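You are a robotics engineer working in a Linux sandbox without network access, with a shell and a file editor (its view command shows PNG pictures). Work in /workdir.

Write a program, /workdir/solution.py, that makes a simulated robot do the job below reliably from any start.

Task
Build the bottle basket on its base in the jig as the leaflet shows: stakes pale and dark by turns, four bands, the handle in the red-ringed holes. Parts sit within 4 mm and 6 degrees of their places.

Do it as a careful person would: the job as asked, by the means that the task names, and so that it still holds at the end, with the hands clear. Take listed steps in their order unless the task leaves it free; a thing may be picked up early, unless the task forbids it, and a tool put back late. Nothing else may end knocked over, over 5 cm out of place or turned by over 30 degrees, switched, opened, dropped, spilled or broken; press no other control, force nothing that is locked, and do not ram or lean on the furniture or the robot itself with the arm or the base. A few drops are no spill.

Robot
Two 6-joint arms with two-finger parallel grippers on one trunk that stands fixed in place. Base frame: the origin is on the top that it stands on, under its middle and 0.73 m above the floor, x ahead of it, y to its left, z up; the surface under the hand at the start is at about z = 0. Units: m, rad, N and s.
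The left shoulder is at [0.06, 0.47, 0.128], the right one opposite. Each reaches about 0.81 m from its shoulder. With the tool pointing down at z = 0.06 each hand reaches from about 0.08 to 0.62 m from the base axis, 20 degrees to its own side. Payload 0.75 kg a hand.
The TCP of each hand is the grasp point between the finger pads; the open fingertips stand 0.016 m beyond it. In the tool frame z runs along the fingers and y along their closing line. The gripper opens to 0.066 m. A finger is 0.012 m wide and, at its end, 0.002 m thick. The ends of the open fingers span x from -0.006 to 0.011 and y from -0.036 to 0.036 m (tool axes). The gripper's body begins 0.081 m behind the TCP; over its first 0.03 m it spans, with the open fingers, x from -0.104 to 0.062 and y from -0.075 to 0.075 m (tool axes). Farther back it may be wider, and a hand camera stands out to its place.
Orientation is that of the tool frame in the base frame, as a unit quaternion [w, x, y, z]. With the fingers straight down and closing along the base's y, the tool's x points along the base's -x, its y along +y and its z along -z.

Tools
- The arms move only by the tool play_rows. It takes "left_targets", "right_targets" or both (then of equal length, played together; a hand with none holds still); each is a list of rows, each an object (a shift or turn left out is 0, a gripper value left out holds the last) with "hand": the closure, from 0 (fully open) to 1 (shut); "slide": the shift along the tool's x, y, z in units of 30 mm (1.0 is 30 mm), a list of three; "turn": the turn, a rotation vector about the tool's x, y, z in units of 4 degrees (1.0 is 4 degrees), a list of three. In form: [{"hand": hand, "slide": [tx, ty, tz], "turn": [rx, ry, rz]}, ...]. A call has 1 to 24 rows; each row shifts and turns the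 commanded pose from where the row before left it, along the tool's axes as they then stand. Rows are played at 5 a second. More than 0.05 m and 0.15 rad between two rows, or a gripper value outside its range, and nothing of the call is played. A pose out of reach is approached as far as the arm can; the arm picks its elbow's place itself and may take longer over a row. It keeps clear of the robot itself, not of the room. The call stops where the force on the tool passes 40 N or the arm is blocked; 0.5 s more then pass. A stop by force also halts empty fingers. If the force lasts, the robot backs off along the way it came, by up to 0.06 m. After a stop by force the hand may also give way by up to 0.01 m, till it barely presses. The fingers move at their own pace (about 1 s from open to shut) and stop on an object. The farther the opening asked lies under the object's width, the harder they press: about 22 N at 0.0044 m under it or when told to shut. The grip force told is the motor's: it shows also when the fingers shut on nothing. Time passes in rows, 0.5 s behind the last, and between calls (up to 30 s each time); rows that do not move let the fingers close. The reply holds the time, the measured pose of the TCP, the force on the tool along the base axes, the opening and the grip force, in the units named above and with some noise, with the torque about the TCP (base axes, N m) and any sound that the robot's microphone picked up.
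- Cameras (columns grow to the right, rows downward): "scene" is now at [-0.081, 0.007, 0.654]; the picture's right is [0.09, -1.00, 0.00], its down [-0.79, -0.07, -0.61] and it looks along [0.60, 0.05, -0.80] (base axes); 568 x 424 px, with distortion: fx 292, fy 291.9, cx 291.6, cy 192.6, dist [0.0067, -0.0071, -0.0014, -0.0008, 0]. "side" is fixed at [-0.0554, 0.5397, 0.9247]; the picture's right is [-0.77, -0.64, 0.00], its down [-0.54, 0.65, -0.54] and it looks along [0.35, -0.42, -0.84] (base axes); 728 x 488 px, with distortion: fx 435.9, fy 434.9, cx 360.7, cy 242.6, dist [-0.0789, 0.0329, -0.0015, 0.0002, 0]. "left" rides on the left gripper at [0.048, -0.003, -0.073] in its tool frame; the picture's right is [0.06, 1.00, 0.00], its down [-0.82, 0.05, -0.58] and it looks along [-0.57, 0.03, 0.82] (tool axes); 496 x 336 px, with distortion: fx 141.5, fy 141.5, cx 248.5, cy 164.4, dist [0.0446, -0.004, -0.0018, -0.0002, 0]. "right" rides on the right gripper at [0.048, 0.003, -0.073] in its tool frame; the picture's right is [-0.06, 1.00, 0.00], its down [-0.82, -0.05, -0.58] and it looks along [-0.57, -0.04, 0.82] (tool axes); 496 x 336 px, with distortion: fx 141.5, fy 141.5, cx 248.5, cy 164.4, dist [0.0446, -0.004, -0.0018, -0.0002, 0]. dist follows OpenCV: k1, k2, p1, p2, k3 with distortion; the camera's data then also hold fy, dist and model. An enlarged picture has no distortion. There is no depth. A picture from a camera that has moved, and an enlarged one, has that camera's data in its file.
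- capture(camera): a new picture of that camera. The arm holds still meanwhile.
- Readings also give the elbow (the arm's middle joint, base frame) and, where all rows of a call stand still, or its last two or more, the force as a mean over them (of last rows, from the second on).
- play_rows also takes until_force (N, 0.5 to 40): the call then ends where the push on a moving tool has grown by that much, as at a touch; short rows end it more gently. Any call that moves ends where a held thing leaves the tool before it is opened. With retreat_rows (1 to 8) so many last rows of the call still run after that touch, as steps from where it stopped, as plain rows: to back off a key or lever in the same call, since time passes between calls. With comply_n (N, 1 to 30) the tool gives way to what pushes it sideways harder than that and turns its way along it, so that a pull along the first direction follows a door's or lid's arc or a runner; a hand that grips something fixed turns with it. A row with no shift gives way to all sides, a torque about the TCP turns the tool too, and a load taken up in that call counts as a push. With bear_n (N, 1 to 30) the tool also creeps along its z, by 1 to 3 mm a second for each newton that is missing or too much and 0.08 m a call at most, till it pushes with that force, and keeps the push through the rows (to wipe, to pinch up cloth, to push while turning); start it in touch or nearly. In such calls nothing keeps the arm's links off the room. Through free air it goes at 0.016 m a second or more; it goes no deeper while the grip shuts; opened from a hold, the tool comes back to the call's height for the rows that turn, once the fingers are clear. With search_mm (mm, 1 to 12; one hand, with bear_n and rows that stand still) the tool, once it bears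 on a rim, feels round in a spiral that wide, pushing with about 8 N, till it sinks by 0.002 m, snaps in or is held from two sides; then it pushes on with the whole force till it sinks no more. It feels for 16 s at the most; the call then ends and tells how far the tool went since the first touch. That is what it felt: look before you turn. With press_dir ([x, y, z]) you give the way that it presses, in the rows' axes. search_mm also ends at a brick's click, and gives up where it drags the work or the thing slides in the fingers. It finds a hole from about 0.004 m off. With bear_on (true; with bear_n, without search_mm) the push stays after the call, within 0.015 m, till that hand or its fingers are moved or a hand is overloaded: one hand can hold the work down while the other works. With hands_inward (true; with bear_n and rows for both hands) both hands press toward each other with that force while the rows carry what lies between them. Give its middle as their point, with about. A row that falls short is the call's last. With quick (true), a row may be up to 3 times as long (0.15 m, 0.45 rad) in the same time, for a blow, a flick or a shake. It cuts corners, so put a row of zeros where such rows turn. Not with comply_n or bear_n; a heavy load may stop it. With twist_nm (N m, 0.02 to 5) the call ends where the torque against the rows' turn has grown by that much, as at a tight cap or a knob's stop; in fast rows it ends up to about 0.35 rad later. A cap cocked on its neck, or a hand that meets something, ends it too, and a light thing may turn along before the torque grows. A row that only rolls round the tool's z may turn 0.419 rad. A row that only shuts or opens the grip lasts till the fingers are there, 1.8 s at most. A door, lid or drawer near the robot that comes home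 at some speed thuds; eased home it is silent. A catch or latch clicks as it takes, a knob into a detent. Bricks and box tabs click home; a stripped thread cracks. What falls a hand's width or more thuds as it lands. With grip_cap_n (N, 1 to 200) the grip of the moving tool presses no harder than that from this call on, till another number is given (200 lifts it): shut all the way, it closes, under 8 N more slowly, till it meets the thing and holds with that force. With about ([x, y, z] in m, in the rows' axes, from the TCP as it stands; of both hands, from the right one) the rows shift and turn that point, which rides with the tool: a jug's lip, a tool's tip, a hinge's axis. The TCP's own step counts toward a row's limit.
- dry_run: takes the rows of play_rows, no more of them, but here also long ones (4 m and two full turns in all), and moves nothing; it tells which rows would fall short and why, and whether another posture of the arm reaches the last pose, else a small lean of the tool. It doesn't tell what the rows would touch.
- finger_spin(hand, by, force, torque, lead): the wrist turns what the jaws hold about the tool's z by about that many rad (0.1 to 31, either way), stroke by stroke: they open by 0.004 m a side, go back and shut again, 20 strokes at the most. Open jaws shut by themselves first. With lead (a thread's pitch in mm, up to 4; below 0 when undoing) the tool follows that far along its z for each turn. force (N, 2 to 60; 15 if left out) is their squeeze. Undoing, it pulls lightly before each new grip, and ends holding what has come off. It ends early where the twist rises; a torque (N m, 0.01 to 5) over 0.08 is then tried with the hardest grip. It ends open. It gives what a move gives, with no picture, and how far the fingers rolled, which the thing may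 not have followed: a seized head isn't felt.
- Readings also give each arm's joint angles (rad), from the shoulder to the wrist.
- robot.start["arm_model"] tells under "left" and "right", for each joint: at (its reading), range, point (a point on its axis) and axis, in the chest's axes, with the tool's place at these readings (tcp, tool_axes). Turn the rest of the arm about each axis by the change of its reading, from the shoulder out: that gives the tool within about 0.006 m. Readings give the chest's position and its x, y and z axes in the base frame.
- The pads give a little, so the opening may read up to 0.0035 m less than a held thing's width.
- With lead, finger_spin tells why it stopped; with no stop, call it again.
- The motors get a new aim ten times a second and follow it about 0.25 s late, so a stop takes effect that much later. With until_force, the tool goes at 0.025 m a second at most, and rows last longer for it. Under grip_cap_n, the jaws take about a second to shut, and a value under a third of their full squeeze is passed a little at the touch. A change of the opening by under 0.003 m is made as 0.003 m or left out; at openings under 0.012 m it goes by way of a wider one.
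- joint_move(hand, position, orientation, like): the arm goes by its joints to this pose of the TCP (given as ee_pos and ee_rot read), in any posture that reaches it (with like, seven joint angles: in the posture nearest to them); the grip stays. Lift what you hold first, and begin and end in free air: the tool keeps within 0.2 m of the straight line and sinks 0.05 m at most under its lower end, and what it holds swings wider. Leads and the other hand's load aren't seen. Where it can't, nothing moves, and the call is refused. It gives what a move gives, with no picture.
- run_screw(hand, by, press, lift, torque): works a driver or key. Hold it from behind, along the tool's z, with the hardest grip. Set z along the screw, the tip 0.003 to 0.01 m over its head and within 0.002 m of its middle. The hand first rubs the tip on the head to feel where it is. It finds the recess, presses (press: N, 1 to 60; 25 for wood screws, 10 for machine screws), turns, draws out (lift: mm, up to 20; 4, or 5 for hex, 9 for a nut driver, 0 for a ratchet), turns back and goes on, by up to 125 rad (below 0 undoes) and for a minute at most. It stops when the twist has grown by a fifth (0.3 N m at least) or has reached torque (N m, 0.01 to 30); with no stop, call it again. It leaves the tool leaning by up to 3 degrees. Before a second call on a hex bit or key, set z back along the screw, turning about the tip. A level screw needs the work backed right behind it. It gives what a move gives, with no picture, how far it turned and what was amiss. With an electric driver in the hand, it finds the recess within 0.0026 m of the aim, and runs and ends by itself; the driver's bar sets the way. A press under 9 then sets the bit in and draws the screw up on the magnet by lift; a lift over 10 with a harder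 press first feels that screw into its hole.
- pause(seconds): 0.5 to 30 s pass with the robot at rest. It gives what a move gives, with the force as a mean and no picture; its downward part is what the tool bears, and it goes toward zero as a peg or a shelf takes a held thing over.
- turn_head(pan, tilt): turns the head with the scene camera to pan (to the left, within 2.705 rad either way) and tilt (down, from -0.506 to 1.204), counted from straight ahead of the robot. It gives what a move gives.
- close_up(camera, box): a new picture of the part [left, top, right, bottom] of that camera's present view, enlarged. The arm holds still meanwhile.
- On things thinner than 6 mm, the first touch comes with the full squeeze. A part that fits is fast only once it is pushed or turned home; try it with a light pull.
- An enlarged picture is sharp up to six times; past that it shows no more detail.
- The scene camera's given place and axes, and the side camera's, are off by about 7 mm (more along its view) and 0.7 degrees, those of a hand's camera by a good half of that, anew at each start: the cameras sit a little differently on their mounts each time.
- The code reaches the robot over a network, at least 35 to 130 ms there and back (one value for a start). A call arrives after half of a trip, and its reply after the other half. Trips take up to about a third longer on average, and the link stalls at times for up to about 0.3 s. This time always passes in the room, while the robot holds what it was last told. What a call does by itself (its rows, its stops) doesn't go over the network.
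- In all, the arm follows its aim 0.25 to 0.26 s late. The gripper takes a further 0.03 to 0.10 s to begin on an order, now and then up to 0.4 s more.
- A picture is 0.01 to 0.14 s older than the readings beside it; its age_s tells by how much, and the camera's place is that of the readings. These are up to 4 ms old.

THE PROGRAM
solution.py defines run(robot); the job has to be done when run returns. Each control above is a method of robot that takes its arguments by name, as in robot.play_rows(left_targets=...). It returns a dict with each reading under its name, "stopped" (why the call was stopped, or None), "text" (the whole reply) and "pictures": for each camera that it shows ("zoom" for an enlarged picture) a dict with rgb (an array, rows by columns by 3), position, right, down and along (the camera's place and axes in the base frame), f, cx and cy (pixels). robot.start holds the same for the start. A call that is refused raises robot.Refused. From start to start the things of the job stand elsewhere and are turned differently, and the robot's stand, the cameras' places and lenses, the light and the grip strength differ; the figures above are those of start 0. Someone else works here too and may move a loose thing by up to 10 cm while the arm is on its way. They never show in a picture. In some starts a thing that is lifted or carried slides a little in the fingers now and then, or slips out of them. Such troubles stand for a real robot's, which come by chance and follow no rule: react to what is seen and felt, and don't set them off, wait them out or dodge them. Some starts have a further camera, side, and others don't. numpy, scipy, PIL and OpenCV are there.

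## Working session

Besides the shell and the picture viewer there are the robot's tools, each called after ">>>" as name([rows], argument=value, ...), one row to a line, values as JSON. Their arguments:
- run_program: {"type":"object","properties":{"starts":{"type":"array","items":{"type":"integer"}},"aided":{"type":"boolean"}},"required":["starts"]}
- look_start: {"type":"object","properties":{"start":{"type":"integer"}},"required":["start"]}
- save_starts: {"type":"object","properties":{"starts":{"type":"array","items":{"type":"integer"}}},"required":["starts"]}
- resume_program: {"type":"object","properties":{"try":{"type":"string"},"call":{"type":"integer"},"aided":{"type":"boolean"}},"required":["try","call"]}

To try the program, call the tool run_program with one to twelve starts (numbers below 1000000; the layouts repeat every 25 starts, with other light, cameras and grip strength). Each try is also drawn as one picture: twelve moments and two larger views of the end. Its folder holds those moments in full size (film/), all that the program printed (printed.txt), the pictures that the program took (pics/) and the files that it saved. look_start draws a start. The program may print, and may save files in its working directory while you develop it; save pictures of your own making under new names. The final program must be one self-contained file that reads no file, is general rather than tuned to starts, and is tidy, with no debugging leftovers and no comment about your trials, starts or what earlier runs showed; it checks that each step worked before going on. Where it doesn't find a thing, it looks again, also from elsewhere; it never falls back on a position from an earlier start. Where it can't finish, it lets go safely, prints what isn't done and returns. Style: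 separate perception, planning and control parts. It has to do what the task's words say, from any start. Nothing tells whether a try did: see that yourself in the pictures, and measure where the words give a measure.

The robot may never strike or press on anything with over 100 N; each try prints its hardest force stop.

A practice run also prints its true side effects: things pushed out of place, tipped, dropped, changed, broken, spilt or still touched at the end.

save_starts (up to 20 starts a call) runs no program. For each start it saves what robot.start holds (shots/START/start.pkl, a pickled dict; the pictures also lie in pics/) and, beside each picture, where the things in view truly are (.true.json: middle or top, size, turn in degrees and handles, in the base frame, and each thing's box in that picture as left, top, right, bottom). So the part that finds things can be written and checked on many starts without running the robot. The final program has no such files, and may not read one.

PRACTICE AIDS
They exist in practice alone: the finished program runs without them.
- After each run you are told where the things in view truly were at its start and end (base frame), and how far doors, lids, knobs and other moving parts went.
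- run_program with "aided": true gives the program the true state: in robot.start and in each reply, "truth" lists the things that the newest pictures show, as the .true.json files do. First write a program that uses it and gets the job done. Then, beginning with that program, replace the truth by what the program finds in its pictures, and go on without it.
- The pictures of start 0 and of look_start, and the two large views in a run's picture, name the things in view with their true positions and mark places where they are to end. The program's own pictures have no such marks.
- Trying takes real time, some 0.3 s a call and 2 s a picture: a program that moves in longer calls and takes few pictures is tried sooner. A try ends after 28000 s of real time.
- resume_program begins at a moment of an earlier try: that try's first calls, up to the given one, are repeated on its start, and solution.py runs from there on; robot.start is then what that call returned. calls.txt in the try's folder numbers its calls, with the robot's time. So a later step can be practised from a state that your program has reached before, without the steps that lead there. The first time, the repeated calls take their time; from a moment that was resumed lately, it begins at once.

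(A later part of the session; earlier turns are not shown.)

>>> run_program(starts=[1000,1001,1002,1003,1004,1005,1006,1007,1008,1009,1010,1022], aided=true)

```text
start 1000: the program ran to its end; ended at 1036 s after 937 calls; force stops 0; side effects: none; picture: runs/054_start1000/film.png
truly, at the start (base frame, m): pale stake middle [0.4, 0.311, 0.069], turned -90.0 degrees; pale stake middle [0.44, 0.311, 0.069], turned -90.0 degrees; pale stake middle [0.4, 0.277, 0.069], turned -90.0 degrees; pale stake middle [0.44, 0.277, 0.069], turned -90.0 degrees; pale stake middle [0.4, 0.243, 0.069], turned -90.0 degrees; pale stake middle [0.441, 0.242, 0.069], turned -90.0 degrees; pale stake middle [0.399, 0.208, 0.069], turned -90.0 degrees; pale stake middle [0.44, 0.209, 0.069], turned -90.0 degrees; dark stake middle [0.4, -0.091, 0.069], turned -90.0 degrees; dark stake middle [0.44, -0.091, 0.069], turned -90.0 degrees; dark stake middle [0.4, -0.125, 0.069], turned -90.0 degrees; dark stake middle [0.44, -0.125, 0.069], turned -90.0 degrees; dark stake middle [0.4, -0.159, 0.069], turned -90.0 degrees; dark stake middle [0.44, -0.159, 0.069], turned -90.0 degrees; black woven band middle [0.164, -0.105, 0.012], turned -83.0 degrees; striped woven band middle [0.272, 0.474, 0.012], turned 179.0 degrees
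truly, at the end (base frame, m): pale stake middle [0.377, 0.007, 0.073], turned -101.0 degrees; pale stake middle [0.409, 0.082, 0.073], turned -130.0 degrees; pale stake middle [0.408, 0.038, 0.073], turned -74.0 degrees; pale stake middle [0.301, 0.038, 0.073], turned -145.0 degrees; pale stake middle [0.333, 0.006, 0.073], turned -86.0 degrees; pale stake middle [0.302, 0.082, 0.073], turned -96.0 degrees; pale stake middle [0.377, 0.114, 0.073], turned -94.0 degrees; pale stake middle [0.333, 0.114, 0.073], turned -106.0 degrees; dark stake middle [0.396, 0.019, 0.073], turned -80.0 degrees; dark stake middle [0.314, 0.019, 0.073], turned -74.0 degrees; dark stake middle [0.413, 0.06, 0.073], turned -109.0 degrees; dark stake middle [0.297, 0.06, 0.073], turned -69.0 degrees; dark stake middle [0.396, 0.101, 0.073], turned -45.0 degrees; dark stake middle [0.315, 0.099, 0.073], turned -63.0 degrees; black woven band middle [0.353, 0.06, 0.038], turned -150.0 degrees; striped woven band middle [0.356, 0.061, 0.062], turned -116.0 degrees
The basket is built.

AGAIN=13 MISS=1 upright=2 crown=1 calls 937

start 1001: the program ran to its end; ended at 1090 s after 969 calls; force stops 0; side effects: none; picture: runs/054_start1001/film.png
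truly, at the start (base frame, m): pale stake middle [0.4, 0.211, 0.069], turned -90.0 degrees; pale stake middle [0.44, 0.211, 0.069], turned -90.0 degrees; pale stake middle [0.4, 0.177, 0.069], turned -90.0 degrees; pale stake middle [0.44, 0.177, 0.069], turned -90.0 degrees; pale stake middle [0.4, 0.143, 0.069], turned -90.0 degrees; pale stake middle [0.441, 0.142, 0.069], turned -90.0 degrees; pale stake middle [0.399, 0.108, 0.069], turned -90.0 degrees; pale stake middle [0.44, 0.109, 0.069], turned -90.0 degrees; dark stake middle [0.4, -0.191, 0.069], turned -90.0 degrees; dark stake middle [0.44, -0.191, 0.069], turned -90.0 degrees; dark stake middle [0.4, -0.225, 0.069], turned -90.0 degrees; dark stake middle [0.44, -0.225, 0.069], turned -90.0 degrees; dark stake middle [0.4, -0.259, 0.069], turned -90.0 degrees; dark stake middle [0.44, -0.259, 0.069], turned -90.0 degrees; black woven band middle [0.267, -0.244, 0.012], turned -125.0 degrees; striped woven band middle [0.234, 0.38, 0.012], turned 168.0 degrees
truly, at the end (base frame, m): pale stake middle [0.378, -0.093, 0.073], turned -118.0 degrees; pale stake middle [0.333, -0.093, 0.073], turned -76.0 degrees; pale stake middle [0.409, -0.062, 0.073], turned -37.0 degrees; pale stake middle [0.302, -0.062, 0.073], turned -127.0 degrees; pale stake middle [0.409, -0.017, 0.073], turned -97.0 degrees; pale stake middle [0.302, -0.017, 0.073], turned -86.0 degrees; pale stake middle [0.377, 0.014, 0.073], turned -97.0 degrees; pale stake middle [0.333, 0.014, 0.073], turned -104.0 degrees; dark stake middle [0.396, -0.08, 0.073], turned -83.0 degrees; dark stake middle [0.314, -0.08, 0.073], turned -87.0 degrees; dark stake middle [0.413, -0.039, 0.073], turned -83.0 degrees; dark stake middle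 [0.297, -0.039, 0.073], turned -67.0 degrees; dark stake middle [0.396, 0.002, 0.073], turned -3.0 degrees; dark stake middle [0.314, 0.001, 0.073], turned -75.0 degrees; black woven band middle [0.356, -0.041, 0.038], turned -151.0 degrees; striped woven band middle [0.355, -0.04, 0.062], turned -103.0 degrees
The basket is built.

AGAIN=19 byhead=1 upright=3 crown=2 calls 969

start 1002: the program ran to its end; ended at 1106 s after 960 calls; force stops 0; side effects: none; picture: runs/054_start1002/film.png
truly, at the start (base frame, m): pale stake middle [0.4, 0.211, 0.069], turned -90.0 degrees; pale stake middle [0.44, 0.211, 0.069], turned -90.0 degrees; pale stake middle [0.4, 0.177, 0.069], turned -90.0 degrees; pale stake middle [0.44, 0.177, 0.069], turned -90.0 degrees; pale stake middle [0.4, 0.143, 0.069], turned -90.0 degrees; pale stake middle [0.441, 0.142, 0.069], turned -90.0 degrees; pale stake middle [0.399, 0.108, 0.069], turned -90.0 degrees; pale stake middle [0.44, 0.109, 0.069], turned -90.0 degrees; dark stake middle [0.4, -0.191, 0.069], turned -90.0 degrees; dark stake middle [0.44, -0.191, 0.069], turned -90.0 degrees; dark stake middle [0.4, -0.225, 0.069], turned -90.0 degrees; dark stake middle [0.44, -0.225, 0.069], turned -90.0 degrees; dark stake middle [0.4, -0.259, 0.069], turned -90.0 degrees; dark stake middle [0.44, -0.259, 0.069], turned -90.0 degrees; black woven band middle [0.221, -0.248, 0.012], turned 139.0 degrees; striped woven band middle [0.255, 0.362, 0.012], turned -46.0 degrees
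truly, at the end (base frame, m): pale stake middle [0.377, -0.094, 0.073], turned -80.0 degrees; pale stake middle [0.333, -0.092, 0.073], turned -77.0 degrees; pale stake middle [0.406, -0.062, 0.073], turned -12.0 degrees; pale stake middle [0.301, -0.062, 0.073], turned -126.0 degrees; pale stake middle [0.407, -0.018, 0.073], turned -83.0 degrees; pale stake middle [0.301, -0.018, 0.073], turned -77.0 degrees; pale stake middle [0.377, 0.013, 0.073], turned -97.0 degrees; pale stake middle [0.333, 0.014, 0.073], turned -105.0 degrees; dark stake middle [0.396, -0.081, 0.073], turned -84.0 degrees; dark stake middle [0.314, -0.081, 0.073], turned -78.0 degrees; dark stake middle [0.413, -0.04, 0.073], turned -85.0 degrees; dark stake middle [0.299, -0.04, 0.073], turned -70.0 degrees; dark stake middle [0.396, 0.001, 0.073], turned -21.0 degrees; dark stake middle [0.314, 0.001, 0.073], turned -72.0 degrees; black woven band middle [0.355, -0.042, 0.038], turned 79.0 degrees; striped woven band middle [0.356, -0.041, 0.062], turned 48.0 degrees
The basket is built.

AGAIN=16 nudge=1 upright=1 crown=2 calls 960

start 1003: the program ran to its end; ended at 1059 s after 947 calls; force stops 0; side effects: none; picture: runs/054_start1003/film.png
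truly, at the start (base frame, m): pale stake middle [0.4, 0.311, 0.069], turned -90.0 degrees; pale stake middle [0.44, 0.311, 0.069], turned -90.0 degrees; pale stake middle [0.4, 0.277, 0.069], turned -90.0 degrees; pale stake middle [0.44, 0.277, 0.069], turned -90.0 degrees; pale stake middle [0.4, 0.243, 0.069], turned -90.0 degrees; pale stake middle [0.441, 0.242, 0.069], turned -90.0 degrees; pale stake middle [0.399, 0.208, 0.069], turned -90.0 degrees; pale stake middle [0.44, 0.209, 0.069], turned -90.0 degrees; dark stake middle [0.4, -0.091, 0.069], turned -90.0 degrees; dark stake middle [0.44, -0.091, 0.069], turned -90.0 degrees; dark stake middle [0.4, -0.125, 0.069], turned -90.0 degrees; dark stake middle [0.44, -0.125, 0.069], turned -90.0 degrees; dark stake middle [0.4, -0.159, 0.069], turned -90.0 degrees; dark stake middle [0.44, -0.159, 0.069], turned -90.0 degrees; black woven band middle [0.147, -0.041, 0.012], turned -74.0 degrees; striped woven band middle [0.242, 0.463, 0.012], turned 166.0 degrees
truly, at the end (base frame, m): pale stake middle [0.377, 0.007, 0.073], turned -128.0 degrees; pale stake middle [0.408, 0.083, 0.073], turned -130.0 degrees; pale stake middle [0.408, 0.04, 0.073], turned -98.0 degrees; pale stake middle [0.303, 0.039, 0.073], turned -151.0 degrees; pale stake middle [0.333, 0.008, 0.073], turned -105.0 degrees; pale stake middle [0.301, 0.082, 0.073], turned -91.0 degrees; pale stake middle [0.377, 0.114, 0.073], turned -94.0 degrees; pale stake middle [0.332, 0.114, 0.073], turned -113.0 degrees; dark stake middle [0.396, 0.019, 0.073], turned -80.0 degrees; dark stake middle [0.315, 0.02, 0.073], turned -71.0 degrees; dark stake middle [0.413, 0.06, 0.073], turned -105.0 degrees; dark stake middle [0.297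, 0.06, 0.073], turned -68.0 degrees; dark stake middle [0.396, 0.101, 0.073], turned -43.0 degrees; dark stake middle [0.315, 0.1, 0.073], turned -69.0 degrees; black woven band middle [0.353, 0.059, 0.038], turned -146.0 degrees; striped woven band middle [0.355, 0.061, 0.062], turned -125.0 degrees
The basket is built.

AGAIN=18 upright=2 nudge=1 crown=3 calls 947

start 1004: the program ran to its end; ended at 995 s after 907 calls; force stops 0; side effects: none; picture: runs/054_start1004/film.png
truly, at the start (base frame, m): pale stake middle [0.4, 0.311, 0.069], turned -90.0 degrees; pale stake middle [0.44, 0.311, 0.069], turned -90.0 degrees; pale stake middle [0.4, 0.277, 0.069], turned -90.0 degrees; pale stake middle [0.44, 0.277, 0.069], turned -90.0 degrees; pale stake middle [0.4, 0.243, 0.069], turned -90.0 degrees; pale stake middle [0.441, 0.242, 0.069], turned -90.0 degrees; pale stake middle [0.399, 0.208, 0.069], turned -90.0 degrees; pale stake middle [0.44, 0.209, 0.069], turned -90.0 degrees; dark stake middle [0.4, -0.091, 0.069], turned -90.0 degrees; dark stake middle [0.44, -0.091, 0.069], turned -90.0 degrees; dark stake middle [0.4, -0.125, 0.069], turned -90.0 degrees; dark stake middle [0.44, -0.125, 0.069], turned -90.0 degrees; dark stake middle [0.4, -0.159, 0.069], turned -90.0 degrees; dark stake middle [0.44, -0.159, 0.069], turned -90.0 degrees; black woven band middle [0.201, -0.137, 0.012], turned 109.0 degrees; striped woven band middle [0.334, 0.48, 0.012], turned -124.0 degrees
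truly, at the end (base frame, m): pale stake middle [0.377, 0.008, 0.073], turned -102.0 degrees; pale stake middle [0.409, 0.082, 0.073], turned -129.0 degrees; pale stake middle [0.409, 0.038, 0.073], turned -72.0 degrees; pale stake middle [0.302, 0.038, 0.073], turned -148.0 degrees; pale stake middle [0.333, 0.006, 0.073], turned -78.0 degrees; pale stake middle [0.301, 0.082, 0.073], turned -83.0 degrees; pale stake middle [0.377, 0.114, 0.073], turned -94.0 degrees; pale stake middle [0.333, 0.114, 0.073], turned -99.0 degrees; dark stake middle [0.396, 0.019, 0.073], turned -82.0 degrees; dark stake middle [0.314, 0.019, 0.073], turned -73.0 degrees; dark stake middle [0.413, 0.06, 0.073], turned -78.0 degrees; dark stake middle [0.297, 0.06, 0.073], turned -70.0 degrees; dark stake middle [0.396, 0.101, 0.073], turned -45.0 degrees; dark stake middle [0.314, 0.101, 0.073], turned -68.0 degrees; black woven band middle [0.353, 0.06, 0.038], turned 52.0 degrees; striped woven band middle [0.355, 0.059, 0.062], turned -120.0 degrees
The basket is built.

AGAIN=15 byhead=1 upright=2 nudge=1 crown=3 calls 907

start 1005: the program ran to its end; ended at 1165 s after 1048 calls; force stops 0; side effects: none; picture: runs/054_start1005/film.png
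truly, at the start (base frame, m): pale stake middle [0.4, 0.311, 0.069], turned -90.0 degrees; pale stake middle [0.44, 0.311, 0.069], turned -90.0 degrees; pale stake middle [0.4, 0.277, 0.069], turned -90.0 degrees; pale stake middle [0.44, 0.277, 0.069], turned -90.0 degrees; pale stake middle [0.4, 0.243, 0.069], turned -90.0 degrees; pale stake middle [0.441, 0.242, 0.069], turned -90.0 degrees; pale stake middle [0.399, 0.208, 0.069], turned -90.0 degrees; pale stake middle [0.44, 0.209, 0.069], turned -90.0 degrees; dark stake middle [0.4, -0.091, 0.069], turned -90.0 degrees; dark stake middle [0.44, -0.091, 0.069], turned -90.0 degrees; dark stake middle [0.4, -0.125, 0.069], turned -90.0 degrees; dark stake middle [0.44, -0.125, 0.069], turned -90.0 degrees; dark stake middle [0.4, -0.159, 0.069], turned -90.0 degrees; dark stake middle [0.44, -0.159, 0.069], turned -90.0 degrees; black woven band middle [0.234, -0.124, 0.012], turned -109.0 degrees; striped woven band middle [0.273, 0.515, 0.012], turned 21.0 degrees
truly, at the end (base frame, m): pale stake middle [0.378, 0.008, 0.073], turned -126.0 degrees; pale stake middle [0.408, 0.084, 0.073], turned -131.0 degrees; pale stake middle [0.409, 0.039, 0.073], turned -95.0 degrees; pale stake middle [0.303, 0.039, 0.073], turned -146.0 degrees; pale stake middle [0.335, 0.007, 0.073], turned -95.0 degrees; pale stake middle [0.301, 0.083, 0.073], turned -90.0 degrees; pale stake middle [0.375, 0.113, 0.073], turned -97.0 degrees; pale stake middle [0.332, 0.114, 0.073], turned -109.0 degrees; dark stake middle [0.397, 0.021, 0.073], turned -81.0 degrees; dark stake middle [0.314, 0.02, 0.073], turned -71.0 degrees; dark stake middle [0.413, 0.062, 0.073], turned -106.0 degrees; dark stake middle [0.297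, 0.061, 0.073], turned -67.0 degrees; dark stake middle [0.396, 0.103, 0.073], turned -43.0 degrees; dark stake middle [0.314, 0.101, 0.073], turned -65.0 degrees; black woven band middle [0.355, 0.06, 0.038], turned -165.0 degrees; striped woven band middle [0.356, 0.061, 0.062], turned 96.0 degrees
Trying again, because the striped band was not gripped.
The basket is built.

AGAIN=20 MISS=4 upright=4 TROUBLE=1 nudge=1 crown=2 calls 1048

start 1006: the program ran to its end; ended at 1098 s after 948 calls; force stops 0; side effects: none; picture: runs/054_start1006/film.png
truly, at the start (base frame, m): pale stake middle [0.4, 0.261, 0.069], turned -90.0 degrees; pale stake middle [0.44, 0.261, 0.069], turned -90.0 degrees; pale stake middle [0.4, 0.227, 0.069], turned -90.0 degrees; pale stake middle [0.44, 0.227, 0.069], turned -90.0 degrees; pale stake middle [0.4, 0.193, 0.069], turned -90.0 degrees; pale stake middle [0.441, 0.192, 0.069], turned -90.0 degrees; pale stake middle [0.399, 0.158, 0.069], turned -90.0 degrees; pale stake middle [0.44, 0.159, 0.069], turned -90.0 degrees; dark stake middle [0.4, -0.141, 0.069], turned -90.0 degrees; dark stake middle [0.44, -0.141, 0.069], turned -90.0 degrees; dark stake middle [0.4, -0.175, 0.069], turned -90.0 degrees; dark stake middle [0.44, -0.175, 0.069], turned -90.0 degrees; dark stake middle [0.4, -0.209, 0.069], turned -90.0 degrees; dark stake middle [0.44, -0.209, 0.069], turned -90.0 degrees; black woven band middle [0.141, -0.142, 0.012], turned 90.0 degrees; striped woven band middle [0.251, 0.396, 0.012], turned -175.0 degrees
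truly, at the end (base frame, m): pale stake middle [0.377, -0.044, 0.073], turned -146.0 degrees; pale stake middle [0.333, -0.041, 0.073], turned -100.0 degrees; pale stake middle [0.408, -0.012, 0.073], turned -95.0 degrees; pale stake middle [0.301, -0.012, 0.073], turned -129.0 degrees; pale stake middle [0.409, 0.03, 0.073], turned -74.0 degrees; pale stake middle [0.303, 0.032, 0.073], turned -77.0 degrees; pale stake middle [0.377, 0.063, 0.073], turned -98.0 degrees; pale stake middle [0.333, 0.063, 0.073], turned -103.0 degrees; dark stake middle [0.395, -0.029, 0.073], turned -83.0 degrees; dark stake middle [0.314, -0.029, 0.073], turned -74.0 degrees; dark stake middle [0.413, 0.01, 0.073], turned -91.0 degrees; dark stake middle [0.297, 0.01, 0.073], turned -68.0 degrees; dark stake middle [0.396, 0.051, 0.073], turned -47.0 degrees; dark stake middle [0.314, 0.051, 0.073], turned -63.0 degrees; black woven band middle [0.354, 0.01, 0.038], turned 17.0 degrees; striped woven band middle [0.356, 0.011, 0.062], turned -91.0 degrees
The basket is built.

AGAIN=16 upright=4 nudge=1 crown=3 calls 948

start 1007: the program ran to its end; ended at 1113 s after 989 calls; force stops 0; side effects: none; picture: runs/054_start1007/film.png
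truly, at the start (base frame, m): pale stake middle [0.4, 0.311, 0.069], turned -90.0 degrees; pale stake middle [0.44, 0.311, 0.069], turned -90.0 degrees; pale stake middle [0.4, 0.277, 0.069], turned -90.0 degrees; pale stake middle [0.44, 0.277, 0.069], turned -90.0 degrees; pale stake middle [0.4, 0.243, 0.069], turned -90.0 degrees; pale stake middle [0.441, 0.242, 0.069], turned -90.0 degrees; pale stake middle [0.399, 0.208, 0.069], turned -90.0 degrees; pale stake middle [0.44, 0.209, 0.069], turned -90.0 degrees; dark stake middle [0.4, -0.091, 0.069], turned -90.0 degrees; dark stake middle [0.44, -0.091, 0.069], turned -90.0 degrees; dark stake middle [0.4, -0.125, 0.069], turned -90.0 degrees; dark stake middle [0.44, -0.125, 0.069], turned -90.0 degrees; dark stake middle [0.4, -0.159, 0.069], turned -90.0 degrees; dark stake middle [0.44, -0.159, 0.069], turned -90.0 degrees; black woven band middle [0.176, -0.105, 0.012], turned -112.0 degrees; striped woven band middle [0.327, 0.553, 0.012], turned 58.0 degrees
truly, at the end (base frame, m): pale stake middle [0.377, 0.006, 0.073], turned -111.0 degrees; pale stake middle [0.409, 0.083, 0.073], turned -126.0 degrees; pale stake middle [0.409, 0.038, 0.073], turned -66.0 degrees; pale stake middle [0.302, 0.036, 0.073], turned -145.0 degrees; pale stake middle [0.333, 0.007, 0.073], turned -89.0 degrees; pale stake middle [0.301, 0.082, 0.073], turned -93.0 degrees; pale stake middle [0.377, 0.114, 0.073], turned -96.0 degrees; pale stake middle [0.333, 0.114, 0.073], turned -111.0 degrees; dark stake middle [0.396, 0.019, 0.073], turned -82.0 degrees; dark stake middle [0.314, 0.019, 0.073], turned -74.0 degrees; dark stake middle [0.413, 0.06, 0.073], turned -107.0 degrees; dark stake middle [0.297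, 0.06, 0.073], turned -72.0 degrees; dark stake middle [0.396, 0.101, 0.073], turned -45.0 degrees; dark stake middle [0.316, 0.102, 0.073], turned -68.0 degrees; black woven band middle [0.354, 0.059, 0.038], turned -174.0 degrees; striped woven band middle [0.356, 0.058, 0.062], turned 36.0 degrees
The basket is built.

MISS=5 AGAIN=19 upright=3 crown=2 calls 989

start 1008: the program ran to its end; ended at 1222 s after 1049 calls; force stops 0; side effects: none; picture: runs/054_start1008/film.png
truly, at the start (base frame, m): pale stake middle [0.4, 0.311, 0.069], turned -90.0 degrees; pale stake middle [0.44, 0.311, 0.069], turned -90.0 degrees; pale stake middle [0.4, 0.277, 0.069], turned -90.0 degrees; pale stake middle [0.44, 0.277, 0.069], turned -90.0 degrees; pale stake middle [0.4, 0.243, 0.069], turned -90.0 degrees; pale stake middle [0.441, 0.242, 0.069], turned -90.0 degrees; pale stake middle [0.399, 0.208, 0.069], turned -90.0 degrees; pale stake middle [0.44, 0.209, 0.069], turned -90.0 degrees; dark stake middle [0.4, -0.091, 0.069], turned -90.0 degrees; dark stake middle [0.44, -0.091, 0.069], turned -90.0 degrees; dark stake middle [0.4, -0.125, 0.069], turned -90.0 degrees; dark stake middle [0.44, -0.125, 0.069], turned -90.0 degrees; dark stake middle [0.4, -0.159, 0.069], turned -90.0 degrees; dark stake middle [0.44, -0.159, 0.069], turned -90.0 degrees; black woven band middle [0.234, -0.11, 0.012], turned -14.0 degrees; striped woven band middle [0.343, 0.432, 0.012], turned 43.0 degrees
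truly, at the end (base frame, m): pale stake middle [0.377, 0.006, 0.073], turned -131.0 degrees; pale stake middle [0.409, 0.082, 0.073], turned -130.0 degrees; pale stake middle [0.407, 0.039, 0.073], turned -102.0 degrees; pale stake middle [0.301, 0.038, 0.073], turned -149.0 degrees; pale stake middle [0.333, 0.008, 0.073], turned -106.0 degrees; pale stake middle [0.301, 0.083, 0.073], turned -96.0 degrees; pale stake middle [0.378, 0.113, 0.073], turned -94.0 degrees; pale stake middle [0.333, 0.114, 0.073], turned -115.0 degrees; dark stake middle [0.396, 0.019, 0.073], turned -82.0 degrees; dark stake middle [0.314, 0.019, 0.073], turned -72.0 degrees; dark stake middle [0.413, 0.06, 0.073], turned -103.0 degrees; dark stake middle [0.297, 0.06, 0.073], turned -70.0 degrees; dark stake middle [0.396, 0.101, 0.073], turned -44.0 degrees; dark stake middle [0.314, 0.101, 0.073], turned -66.0 degrees; black woven band middle [0.355, 0.059, 0.038], turned -73.0 degrees; striped woven band middle [0.356, 0.06, 0.062], turned 60.0 degrees
The basket is built.

AGAIN=19 upright=5 nudge=1 crown=4 calls 1049

start 1009: the program ran to its end; ended at 978 s after 907 calls; force stops 0; side effects: none; picture: runs/054_start1009/film.png
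truly, at the start (base frame, m): pale stake middle [0.4, 0.311, 0.069], turned -90.0 degrees; pale stake middle [0.44, 0.311, 0.069], turned -90.0 degrees; pale stake middle [0.4, 0.277, 0.069], turned -90.0 degrees; pale stake middle [0.44, 0.277, 0.069], turned -90.0 degrees; pale stake middle [0.4, 0.243, 0.069], turned -90.0 degrees; pale stake middle [0.441, 0.242, 0.069], turned -90.0 degrees; pale stake middle [0.399, 0.208, 0.069], turned -90.0 degrees; pale stake middle [0.44, 0.209, 0.069], turned -90.0 degrees; dark stake middle [0.4, -0.091, 0.069], turned -90.0 degrees; dark stake middle [0.44, -0.091, 0.069], turned -90.0 degrees; dark stake middle [0.4, -0.125, 0.069], turned -90.0 degrees; dark stake middle [0.44, -0.125, 0.069], turned -90.0 degrees; dark stake middle [0.4, -0.159, 0.069], turned -90.0 degrees; dark stake middle [0.44, -0.159, 0.069], turned -90.0 degrees; black woven band middle [0.195, -0.128, 0.012], turned -166.0 degrees; striped woven band middle [0.29, 0.492, 0.012], turned -81.0 degrees
truly, at the end (base frame, m): pale stake middle [0.377, 0.006, 0.073], turned -99.0 degrees; pale stake middle [0.409, 0.082, 0.073], turned -127.0 degrees; pale stake middle [0.407, 0.04, 0.073], turned -70.0 degrees; pale stake middle [0.377, 0.114, 0.073], turned -120.0 degrees; pale stake middle [0.333, 0.007, 0.073], turned -88.0 degrees; pale stake middle [0.301, 0.082, 0.073], turned -97.0 degrees; pale stake middle [0.301, 0.038, 0.073], turned -118.0 degrees; pale stake middle [0.333, 0.114, 0.073], turned -113.0 degrees; dark stake middle [0.396, 0.019, 0.073], turned -81.0 degrees; dark stake middle [0.314, 0.019, 0.073], turned -72.0 degrees; dark stake middle [0.413, 0.06, 0.073], turned -110.0 degrees; dark stake middle [0.297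, 0.06, 0.073], turned -68.0 degrees; dark stake middle [0.395, 0.101, 0.073], turned -43.0 degrees; dark stake middle [0.314, 0.101, 0.073], turned -68.0 degrees; black woven band middle [0.355, 0.06, 0.038], turned 135.0 degrees; striped woven band middle [0.356, 0.061, 0.062], turned -44.0 degrees
The basket is built.

AGAIN=11 MISS=2 crown=1 calls 907

start 1010: the program ran to its end; ended at 1188 s after 1047 calls; force stops 0; side effects: none; picture: runs/054_start1010/film.png
truly, at the start (base frame, m): pale stake middle [0.4, 0.311, 0.069], turned -90.0 degrees; pale stake middle [0.44, 0.311, 0.069], turned -90.0 degrees; pale stake middle [0.4, 0.277, 0.069], turned -90.0 degrees; pale stake middle [0.44, 0.277, 0.069], turned -90.0 degrees; pale stake middle [0.4, 0.243, 0.069], turned -90.0 degrees; pale stake middle [0.441, 0.242, 0.069], turned -90.0 degrees; pale stake middle [0.399, 0.208, 0.069], turned -90.0 degrees; pale stake middle [0.44, 0.209, 0.069], turned -90.0 degrees; dark stake middle [0.4, -0.091, 0.069], turned -90.0 degrees; dark stake middle [0.44, -0.091, 0.069], turned -90.0 degrees; dark stake middle [0.4, -0.125, 0.069], turned -90.0 degrees; dark stake middle [0.44, -0.125, 0.069], turned -90.0 degrees; dark stake middle [0.4, -0.159, 0.069], turned -90.0 degrees; dark stake middle [0.44, -0.159, 0.069], turned -90.0 degrees; black woven band middle [0.211, -0.111, 0.012], turned -167.0 degrees; striped woven band middle [0.245, 0.444, 0.012], turned -147.0 degrees
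truly, at the end (base frame, m): pale stake middle [0.378, 0.007, 0.073], turned -127.0 degrees; pale stake middle [0.409, 0.083, 0.073], turned -129.0 degrees; pale stake middle [0.409, 0.038, 0.073], turned -96.0 degrees; pale stake middle [0.302, 0.038, 0.073], turned -144.0 degrees; pale stake middle [0.333, 0.007, 0.073], turned -104.0 degrees; pale stake middle [0.302, 0.082, 0.073], turned -82.0 degrees; pale stake middle [0.377, 0.114, 0.073], turned -89.0 degrees; pale stake middle [0.333, 0.114, 0.073], turned -112.0 degrees; dark stake middle [0.397, 0.02, 0.073], turned -80.0 degrees; dark stake middle [0.315, 0.019, 0.073], turned -72.0 degrees; dark stake middle [0.413, 0.061, 0.073], turned -99.0 degrees; dark stake middle [0.297, 0.06, 0.073], turned -69.0 degrees; dark stake middle [0.396, 0.102, 0.073], turned -42.0 degrees; dark stake middle [0.316, 0.1, 0.073], turned -66.0 degrees; black woven band middle [0.356, 0.059, 0.038], turned 134.0 degrees; striped woven band middle [0.354, 0.061, 0.062], turned -73.0 degrees
The basket is built.

AGAIN=18 MISS=1 upright=5 crown=3 calls 1047

start 1022: the program ran to its end; ended at 989 s after 917 calls; force stops 0; side effects: none; picture: runs/054_start1022/film.png
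truly, at the start (base frame, m): pale stake middle [0.4, 0.161, 0.069], turned -90.0 degrees; pale stake middle [0.44, 0.161, 0.069], turned -90.0 degrees; pale stake middle [0.4, 0.127, 0.069], turned -90.0 degrees; pale stake middle [0.44, 0.127, 0.069], turned -90.0 degrees; pale stake middle [0.4, 0.093, 0.069], turned -90.0 degrees; pale stake middle [0.441, 0.092, 0.069], turned -90.0 degrees; pale stake middle [0.399, 0.058, 0.069], turned -90.0 degrees; pale stake middle [0.44, 0.059, 0.069], turned -90.0 degrees; dark stake middle [0.4, -0.241, 0.069], turned -90.0 degrees; dark stake middle [0.44, -0.241, 0.069], turned -90.0 degrees; dark stake middle [0.4, -0.275, 0.069], turned -90.0 degrees; dark stake middle [0.44, -0.275, 0.069], turned -90.0 degrees; dark stake middle [0.4, -0.309, 0.069], turned -90.0 degrees; dark stake middle [0.44, -0.309, 0.069], turned -90.0 degrees; black woven band middle [0.166, -0.256, 0.012], turned -106.0 degrees; striped woven band middle [0.37, 0.291, 0.012], turned 3.0 degrees
truly, at the end (base frame, m): pale stake middle [0.409, -0.068, 0.073], turned -99.0 degrees; pale stake middle [0.377, -0.036, 0.073], turned -108.0 degrees; pale stake middle [0.302, -0.112, 0.073], turned -90.0 degrees; pale stake middle [0.302, -0.068, 0.073], turned -80.0 degrees; pale stake middle [0.333, -0.144, 0.073], turned -81.0 degrees; pale stake middle [0.332, -0.036, 0.073], turned -106.0 degrees; pale stake middle [0.377, -0.144, 0.073], turned -117.0 degrees; pale stake middle [0.408, -0.112, 0.073], turned -83.0 degrees; dark stake middle [0.315, -0.05, 0.073], turned -78.0 degrees; dark stake middle [0.314, -0.131, 0.073], turned -67.0 degrees; dark stake middle [0.413, -0.09, 0.073], turned -61.0 degrees; dark stake middle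 [0.298, -0.09, 0.073], turned -49.0 degrees; dark stake middle [0.396, -0.049, 0.073], turned -24.0 degrees; dark stake middle [0.396, -0.131, 0.073], turned -80.0 degrees; black woven band middle [0.354, -0.092, 0.038], turned 145.0 degrees; striped woven band middle [0.353, -0.091, 0.062], turned 37.0 degrees
The basket is built.

AGAIN=17 MISS=1 upright=3 nudge=1 calls 917
```

```bash
cd /workdir; python3 q97.py '054*'; cat q80.py | head -20; python3 q80.py 054
```

```text
12 runs
holder dark          n=12   med 3.6   3.34(054/1007) 3.45(054/1006) 3.53(054/1010) 3.55(054/1009)
holder pale          n=12   med 2.65  2.37(054/1009) 2.38(054/1022) 2.52(054/1001) 2.55(054/1002)
holder handle        n=12   med 1.29  1.29(054/1000) 1.29(054/1001) 1.29(054/1002) 1.29(054/1004)
-stake racked looks  n=168  med 1     2(054/1022) 1(054/1022) 1(054/1022) 1(054/1022)
-stake MISS          n=168  med 0     3(054/1007) 2(054/1005) 1(054/1022) 1(054/1010)
-stake byhead        n=168  med 0     1(054/1004) 1(054/1001) 0(054/1022) 0(054/1022)
-stake AGAIN run     n=168  med 1     2(054/1004) 2(054/1001) 1(054/1022) 1(054/1022)
-slid                n=168  med 0.1   2.3(054/1000) 1.8(054/1005) 1.4(054/1005) 1.4(054/1003)
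-band AGAIN          n=49   med 1     4(054/1006) 3(054/1008) 3(054/1002) 2(054/1022)
-nudges              n=49   med 0     1(054/1022) 1(054/1008) 1(054/1006) 1(054/1005)
-upright             n=49   med 0     5(054/1010) 4(054/1008) 3(054/1022) 3(054/1005)
band held            n=167  med 0.75  0.66(054/1009) 0.68(054/1000) 0.68(054/1009) 0.69(054/1009)
-band yaw            n=167  med 2.15  7.36(054/1006) 6.68(054/1006) 6.67(054/1005) 6.56(054/1005)
-band tilt           n=167  med 0.8   1.9(054/1010) 1.9(054/1010) 1.9(054/1003) 1.9(054/1003)
seated               n=61   med 0.61  0.56(054/1000) 0.56(054/1009) 0.57(054/1000) 0.57(054/1006)
lying                n=49   med 0.66  0.52(054/1008) 0.53(054/1004) 0.53(054/1022) 0.54(054/1009)
-handle AGAIN        n=12   med 1     3(054/1022) 2(054/1007) 2(054/1006) 2(054/1002)
-handle MISS         n=12   med 0     0(054/1022) 0(054/1010) 0(054/1009) 0(054/1008)
-crown               n=12   med 2     4(054/1008) 3(054/1010) 3(054/1006) 3(054/1004)
standing             n=12   med 0.63  0.53(054/1007) 0.6(054/1005) 0.6(054/1006) 0.6(054/1022)
-standing misfit     n=12   med 2.64  4.89(054/1006) 3.48(054/1022) 3.3(054/1007) 2.93(054/1005)
handle held          n=39   med 0.65  0.54(054/1007) 0.55(054/1007) 0.55(054/1007) 0.6(054/1007)
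-handle misfit       n=39   med 1.86  3.96(054/1022) 3.81(054/1022) 3.72(054/1022) 3.21(054/1007)
ledge                n=60   med 0.57  0.5(054/1003) 0.52(054/1002) 0.52(054/1002) 0.52(054/1022)
check                n=38   med 0.55  0.51(054/1000) 0.52(054/1000) 0.52(054/1001) 0.52(054/1002)
-check misfit        n=38   med 1.11  2.36(054/1008) 2.3(054/1008) 2.11(054/1004) 1.65(054/1006)
-final crown         n=12   med 2.1   4.1(054/1004) 3.9(054/1002) 3.8(054/1003) 3.5(054/1008)
-top band            n=12   med 1.1   2.2(054/1005) 1.6(054/1010) 1.6(054/1000) 1.5(054/1004)
-UNSEEN              n=12   med 0     0(054/1022) 0(054/1010) 0(054/1009) 0(054/1008)
-NOREACH             n=12   med 0     0(054/1022) 0(054/1010) 0(054/1009) 0(054/1008)
-lag                 n=263  med 0.2   3.7(054/1007) 2.7(054/1007) 2.2(054/1003) 1.9(054/1009)
-final play          n=12   med 2.4   2.7(054/1009) 2.7(054/1005) 2.7(054/1003) 2.5(054/1002)
import sys, glob, os
from PIL import Image, ImageDraw
n=sys.argv[1]
ds=sorted(glob.glob(f'runs/{n}_start*'))
ims=[]
for d in ds:
    f=sorted(glob.glob(d+'/pics/*.png'),key=lambda p:int(os.path.basename(p).split('_')[0]))[-1]
    im=Image.open(f).convert('RGB'); w,h=im.size
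    im=im.crop((w//2-h//2,0,w//2+h//2,h)).resize((424,424))
    ImageDraw.Draw(im).text((4,4),d.split('_')[-1]+' '+os.path.basename(f),fill=(255,255,0))
    ims.append(im)
S=Image.new('RGB',(424*4,424*((len(ims)+3)//4)))
for i,im in enumerate(ims): S.paste(im,(424*(i%4),424*(i//4)))
S.save(f'v/end_{n}.png')
```

View /workdir/v/end_054.png

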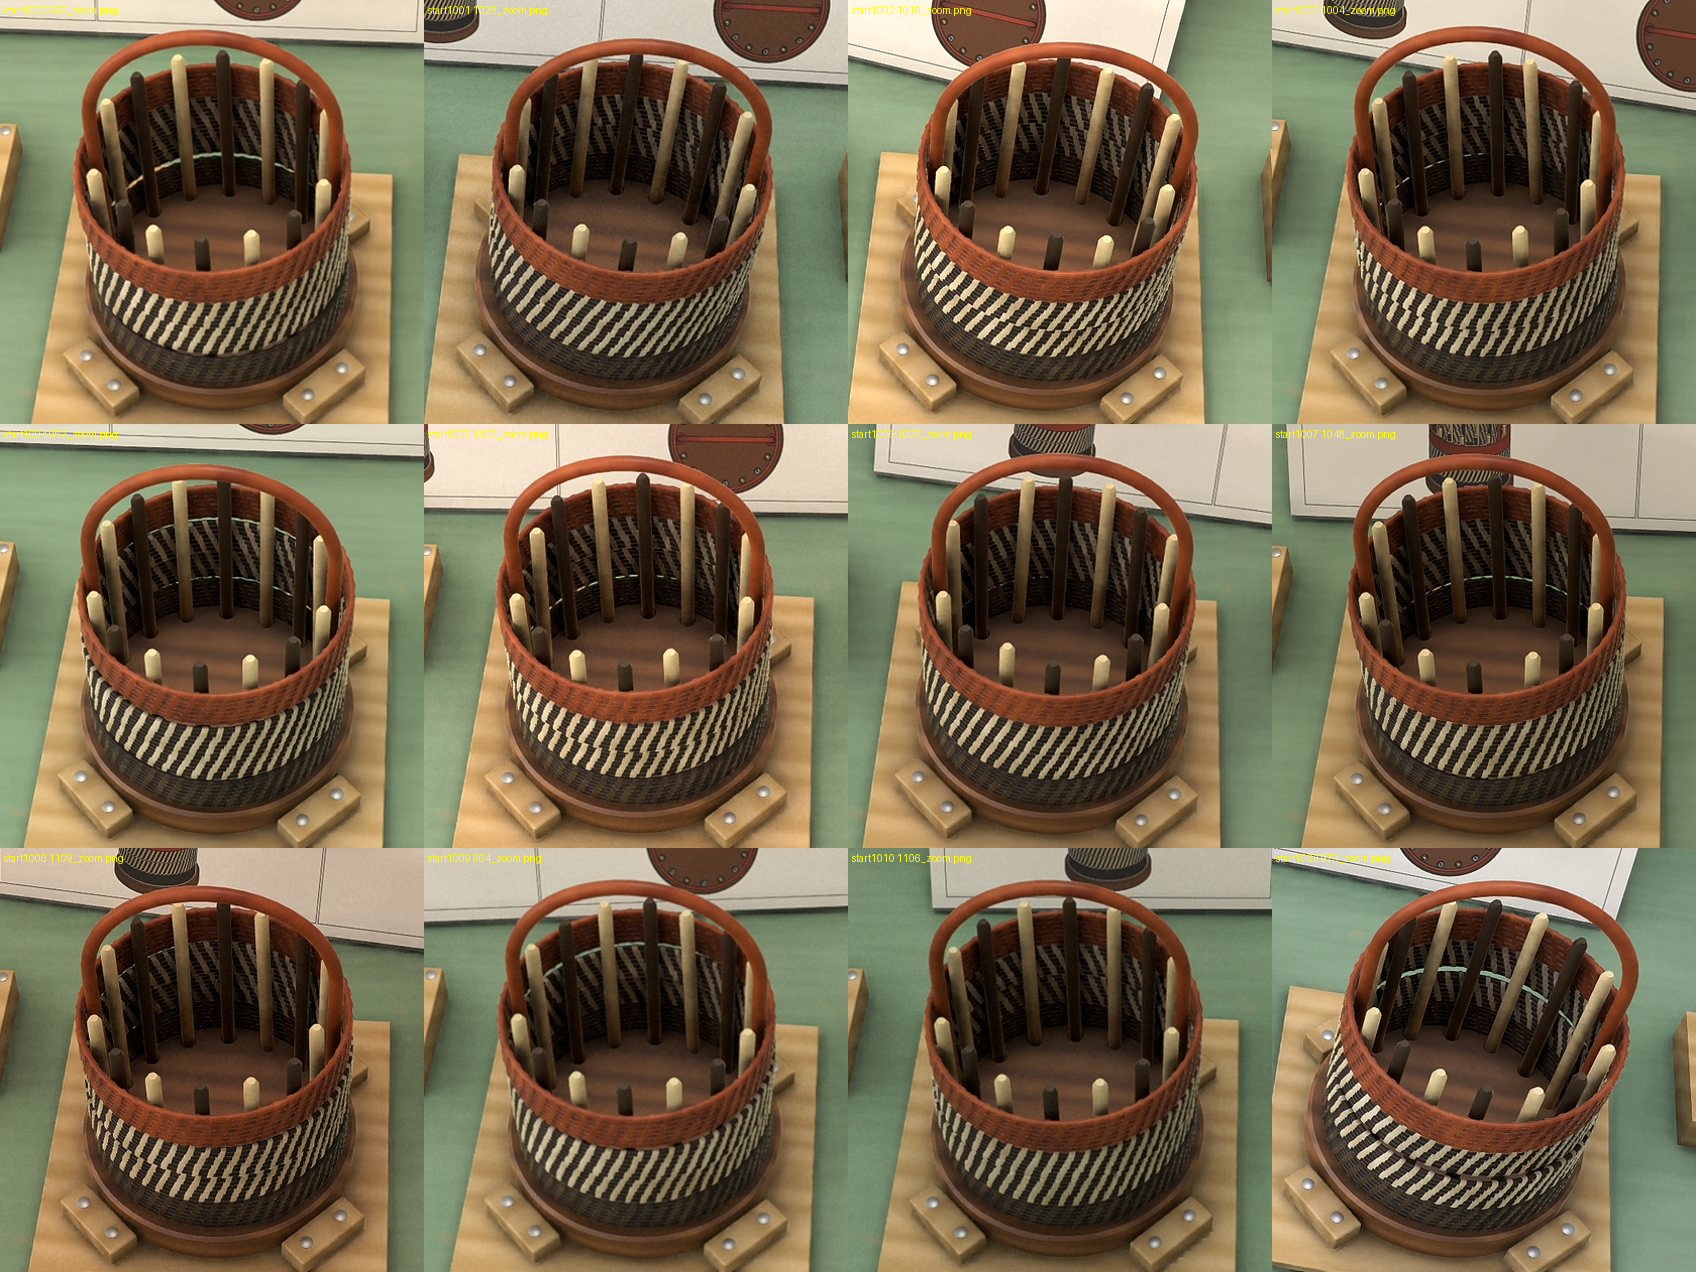

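```bash
cd /workdir; for s in 1006 1008 1002; do grep -h "AGAIN.*AGAIN.*AGAIN.*let go" runs/054_start$s/notes.txt | sed 's/.*lean/lean/; s/held /\n  held /g' | cut -c1-140; done; grep -h "standing" runs/054_start1006/notes.txt | cut -c1-100; grep -h -A3 "MISS" runs/054_start1007/notes.txt | sed -E -e 's/racked \[[^]]*\] \[[^]]*\] [0-9.]* //' | cut -c1-330 | head -12
```

```text
lean 6 right lying [0.5 -0.7 0.9] 0.60 lag [-0.3] op 1.70 
  held [1.6 -1.0 -6.4] [-0.92 1.44 -1.74] 0.74 [-0.4 0.2 1.3] [0.29 0.85 -0.15] 0.60 AGAIN 
  held [1.5 -0.9 -6.7] [-0.97 1.55 -2.94] 0.75 [-0.1 -0.6 1.9] [0.45 0.95 0.13] 0.60 AGAIN 
  held [1.7 -0.9 -6.8] [-0.72 1.52 0.09] 0.74 [-0.5 0.2 1.2] [0.35 0.65 -0.01] 0.57 AGAIN 
  held [2.4 -1.0 -7.6] [-0.84 1.24 -3.75] 0.75 [-1.0 0.2 2.2] [0.40 1.03 0.09] 0.59 AGAIN 
  held [1.4 -0.8 -6.7] [-0.68 1.51 0.50] 0.75 [-0.1 -0.1 1.2] [0.31 1.02 -0.09] 0.58 
  held [1.8 0.1 -2.9] [-0.29 -1.17 -1.16] 0.73 [-1.8 0.1 2.3] [0.51 0.73 0.42] 0.61 let go [-1.5 -0.3 70.0] 
lean 18 right lying [0.9 -0.7 0.8] 0.67 lag [0.5] op 1.50 
  held [1.5 -1.4 0.3] [-0.59 -0.39 0.87] 0.75 [-0.7 1.4 0.3] [0.28 1.17 0.13] 0.64 AGAIN 
  held [3.1 -0.9 -1.0] [-0.51 -0.62 -3.43] 0.76 [-1.5 1.1 0.8] [0.54 1.04 0.29] 0.67 AGAIN 
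  held [2.6 -0.8 -0.6] [-0.47 -0.59 -1.54] 0.74 [-1.4 0.9 0.9] [0.22 1.00 0.31] 0.67 AGAIN 
  held [2.8 -1.0 -0.7] [-0.70 -0.66 -1.65] 0.75 [-1.8 1.2 1.1] [0.28 1.02 0.41] 0.66 
  held [2.5 -1.1 -1.9] [-0.11 -0.89 -1.56] 0.73 [-1.4 1.3 0.6] [0.96 0.36 0.40] 0.65 let go [-0.2 0.6 75.1] 
lean 6 right lying [0.3 -0.2 0.8] 0.68 lag [0.5] op 2.80 
  held [-0.2 0.0 -1.9] [0.32 -0.50 2.02] 0.76 [-1.2 0.5 1.3] [0.25 0.16 0.34] 0.75 AGAIN 
  held [-0.7 -0.1 -1.8] [-0.02 -0.39 0.62] 0.76 [-0.8 0.6 1.6] [0.41 0.39 0.15] 0.73 AGAIN 
  held [-0.6 0.1 -2.0] [0.25 -0.44 -0.85] 0.78 [-1.1 0.5 1.5] [0.25 0.42 0.19] 0.73 AGAIN 
  held [-0.9 -0.1 -1.9] [0.09 -0.52 -0.98] 0.77 [-0.8 0.7 1.7] [0.37 0.59 0.14] 0.72 
  held [1.5 -0.9 -1.5] [-0.66 -0.94 -2.54] 0.74 [-1.3 0.7 1.7] [0.43 0.77 0.17] 0.68 let go [0.3 -0.8 63.9] 
787 handle standing [6.1 -2.4 0.9] [0.63 0.60 0.60 0.52] 4.89 lag [0.2] op 5.80 held [-0.8 0.4 -1.5 
80 dark 14 right 34 lag [-0.6] op 5.80 (9 0.6) held [-0.4 -0.3 -0.5 2.0 1.0 -0.5] [0.55 0.57 0.49] 1.03 lu 107 [-0.8 0.1 4.8] [0.0 -0.3 -0.6] [2.3 -0.4 -0.6] back [2.3 -0.4 -0.6] MISS
    (9 0.3) held [0.5 0.1 -0.6 -2.9 -0.3 -0.5] [0.53 0.60 0.45] 1.54 AGAIN (6 0.4) held [0.6 -0.2 0.2 -3.8 0.0 0.3] [0.51 0.62 0.52] 1.72 lu 126 [-1.5 -0.1 5.4] [2.4 0.1 -1.0] back [2.4 0.1 -1.0] MISS
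    (9 0.4) held [0.5 0.1 -0.7 -2.9 -0.0 -0.6] [0.54 0.57 0.47] 1.30 AGAIN (7 0.3) held [0.5 0.2 -0.6 -2.8 -0.1 -0.5] [0.55 0.62 0.49] 0.99 lu 139 [-0.7 -0.0 7.8] [0.5 0.1 -1.5] [4.7 -0.2 -1.7] back [-4.2 -0.2 -1.6] MISS
    (8 0.3) held [0.3 -0.2 0.2 -1.7 -0.1 0.2] [0.49 0.61 0.46] 0.52 lu 151 [-0.1 0.0 4.9] [0.4 -0.3 -2.1] [0.2 -0.7 -7.3] slid [0.3] [0.56] 
157 dark 12 right 28 lag [0.8] op 5.80 (8 0.7) held [-0.6 -0.3 -0.4 2.5 1.2 -0.3] [0.53 0.55 0.44] 3.13 AGAIN (8 0.1) held [-0.6 -0.2 -0.5 2.7 1.0 -0.5] [0.56 0.55 0.48] 2.26 lu 202 [-1.4 0.5 0.6] [0.1 0.4 0.5] [3.1 0.6 0.2] back [3.1 0.6 0.2] MISS
    (9 0.3) held [0.7 0.3 -0.7 -3.9 0.4 -0.6] [0.54 0.61 0.47] 1.56 AGAIN (8 0.2) held [0.6 -0.1 -0.6 -3.8 0.6 -0.5] [0.58 0.61 0.51] 2.32 lu 216 [0.1 -0.6 4.2] [-1.1 -0.7 -7.0] slid [-0.1] [0.60] 
221 dark 2 right 25 lag [0.4] op 5.50 (6 0.2) held [-0.6 0.4 -0.0 3.4 0.2 0.0] [0.55 0.55 0.45] 1.00 AGAIN (6 0.2) held [-0.6 0.2 0.2 3.2 0.4 0.2] [0.57 0.56 0.43] 0.82 lu 256 [-0.2 0.9 7.1] [-0.4 0.6 -7.8] slid [0.1] [0.57] 
261 dark 10 right 25 lag [0.9] op 5.80 (7 0.0) held [-0.7 0.3 -0.1 3.6 0.0 -0.0] [0.53 0.56 0.50] 1.69 AGAIN (6 0.4) held [-0.7 -0.3 0.1 3.3 0.2 0.2] [0.55 0.57 0.46] 2.69 lu 286 [-0.9 -0.1 3.7] [0.6 1.5 0.7] [0.9 1.1 -1.8] back [0.9 1.1 -1.8] MISS
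    (7 0.4) held [-0.1 0.3 0.2 0.8 -0.3 0.2] [0.57 0.55 0.46] 1.02 lu 297 [-0.6 -0.9 7.9] [-0.2 0.5 -1.0] [1.0 0.3 -4.3] [0.7 0.3 -9.3] slid [-0.3] [0.54] 
304 dark 4 right 25 lag [0.5] op 5.80 (5 0.3) held [-0.5 0.2 0.1 3.1 0.8 0.1] [0.53 0.57 0.45] 0.77 AGAIN (5 0.2) held [-0.6 0.2 -0.1 3.4 1.0 -0.1] [0.58 0.58 0.44] 1.21 lu 329 [-0.8 0.6 4.2] [-0.4 -0.6 -3.2] [-0.4 -0.0 -6.8] slid [0.2] [0.53] 
335 dark 6 right 25 lag [1.2] op 5.80 (5 0.2) held [-0.4 0.1 -1.0 2.0 0.9 -1.0] [0.54 0.57 0.45] 1.22 AGAIN (4 0.2) held [-0.4 0.2 -1.1 1.8 0.9 -1.1] [0.58 0.56 0.47] 1.31 lu 370 [0.2 -0.3 6.6] [-0.2 -0.3 -4.8] [-0.2 -0.2 -9.1] slid [-0.2] [0.57] 
```

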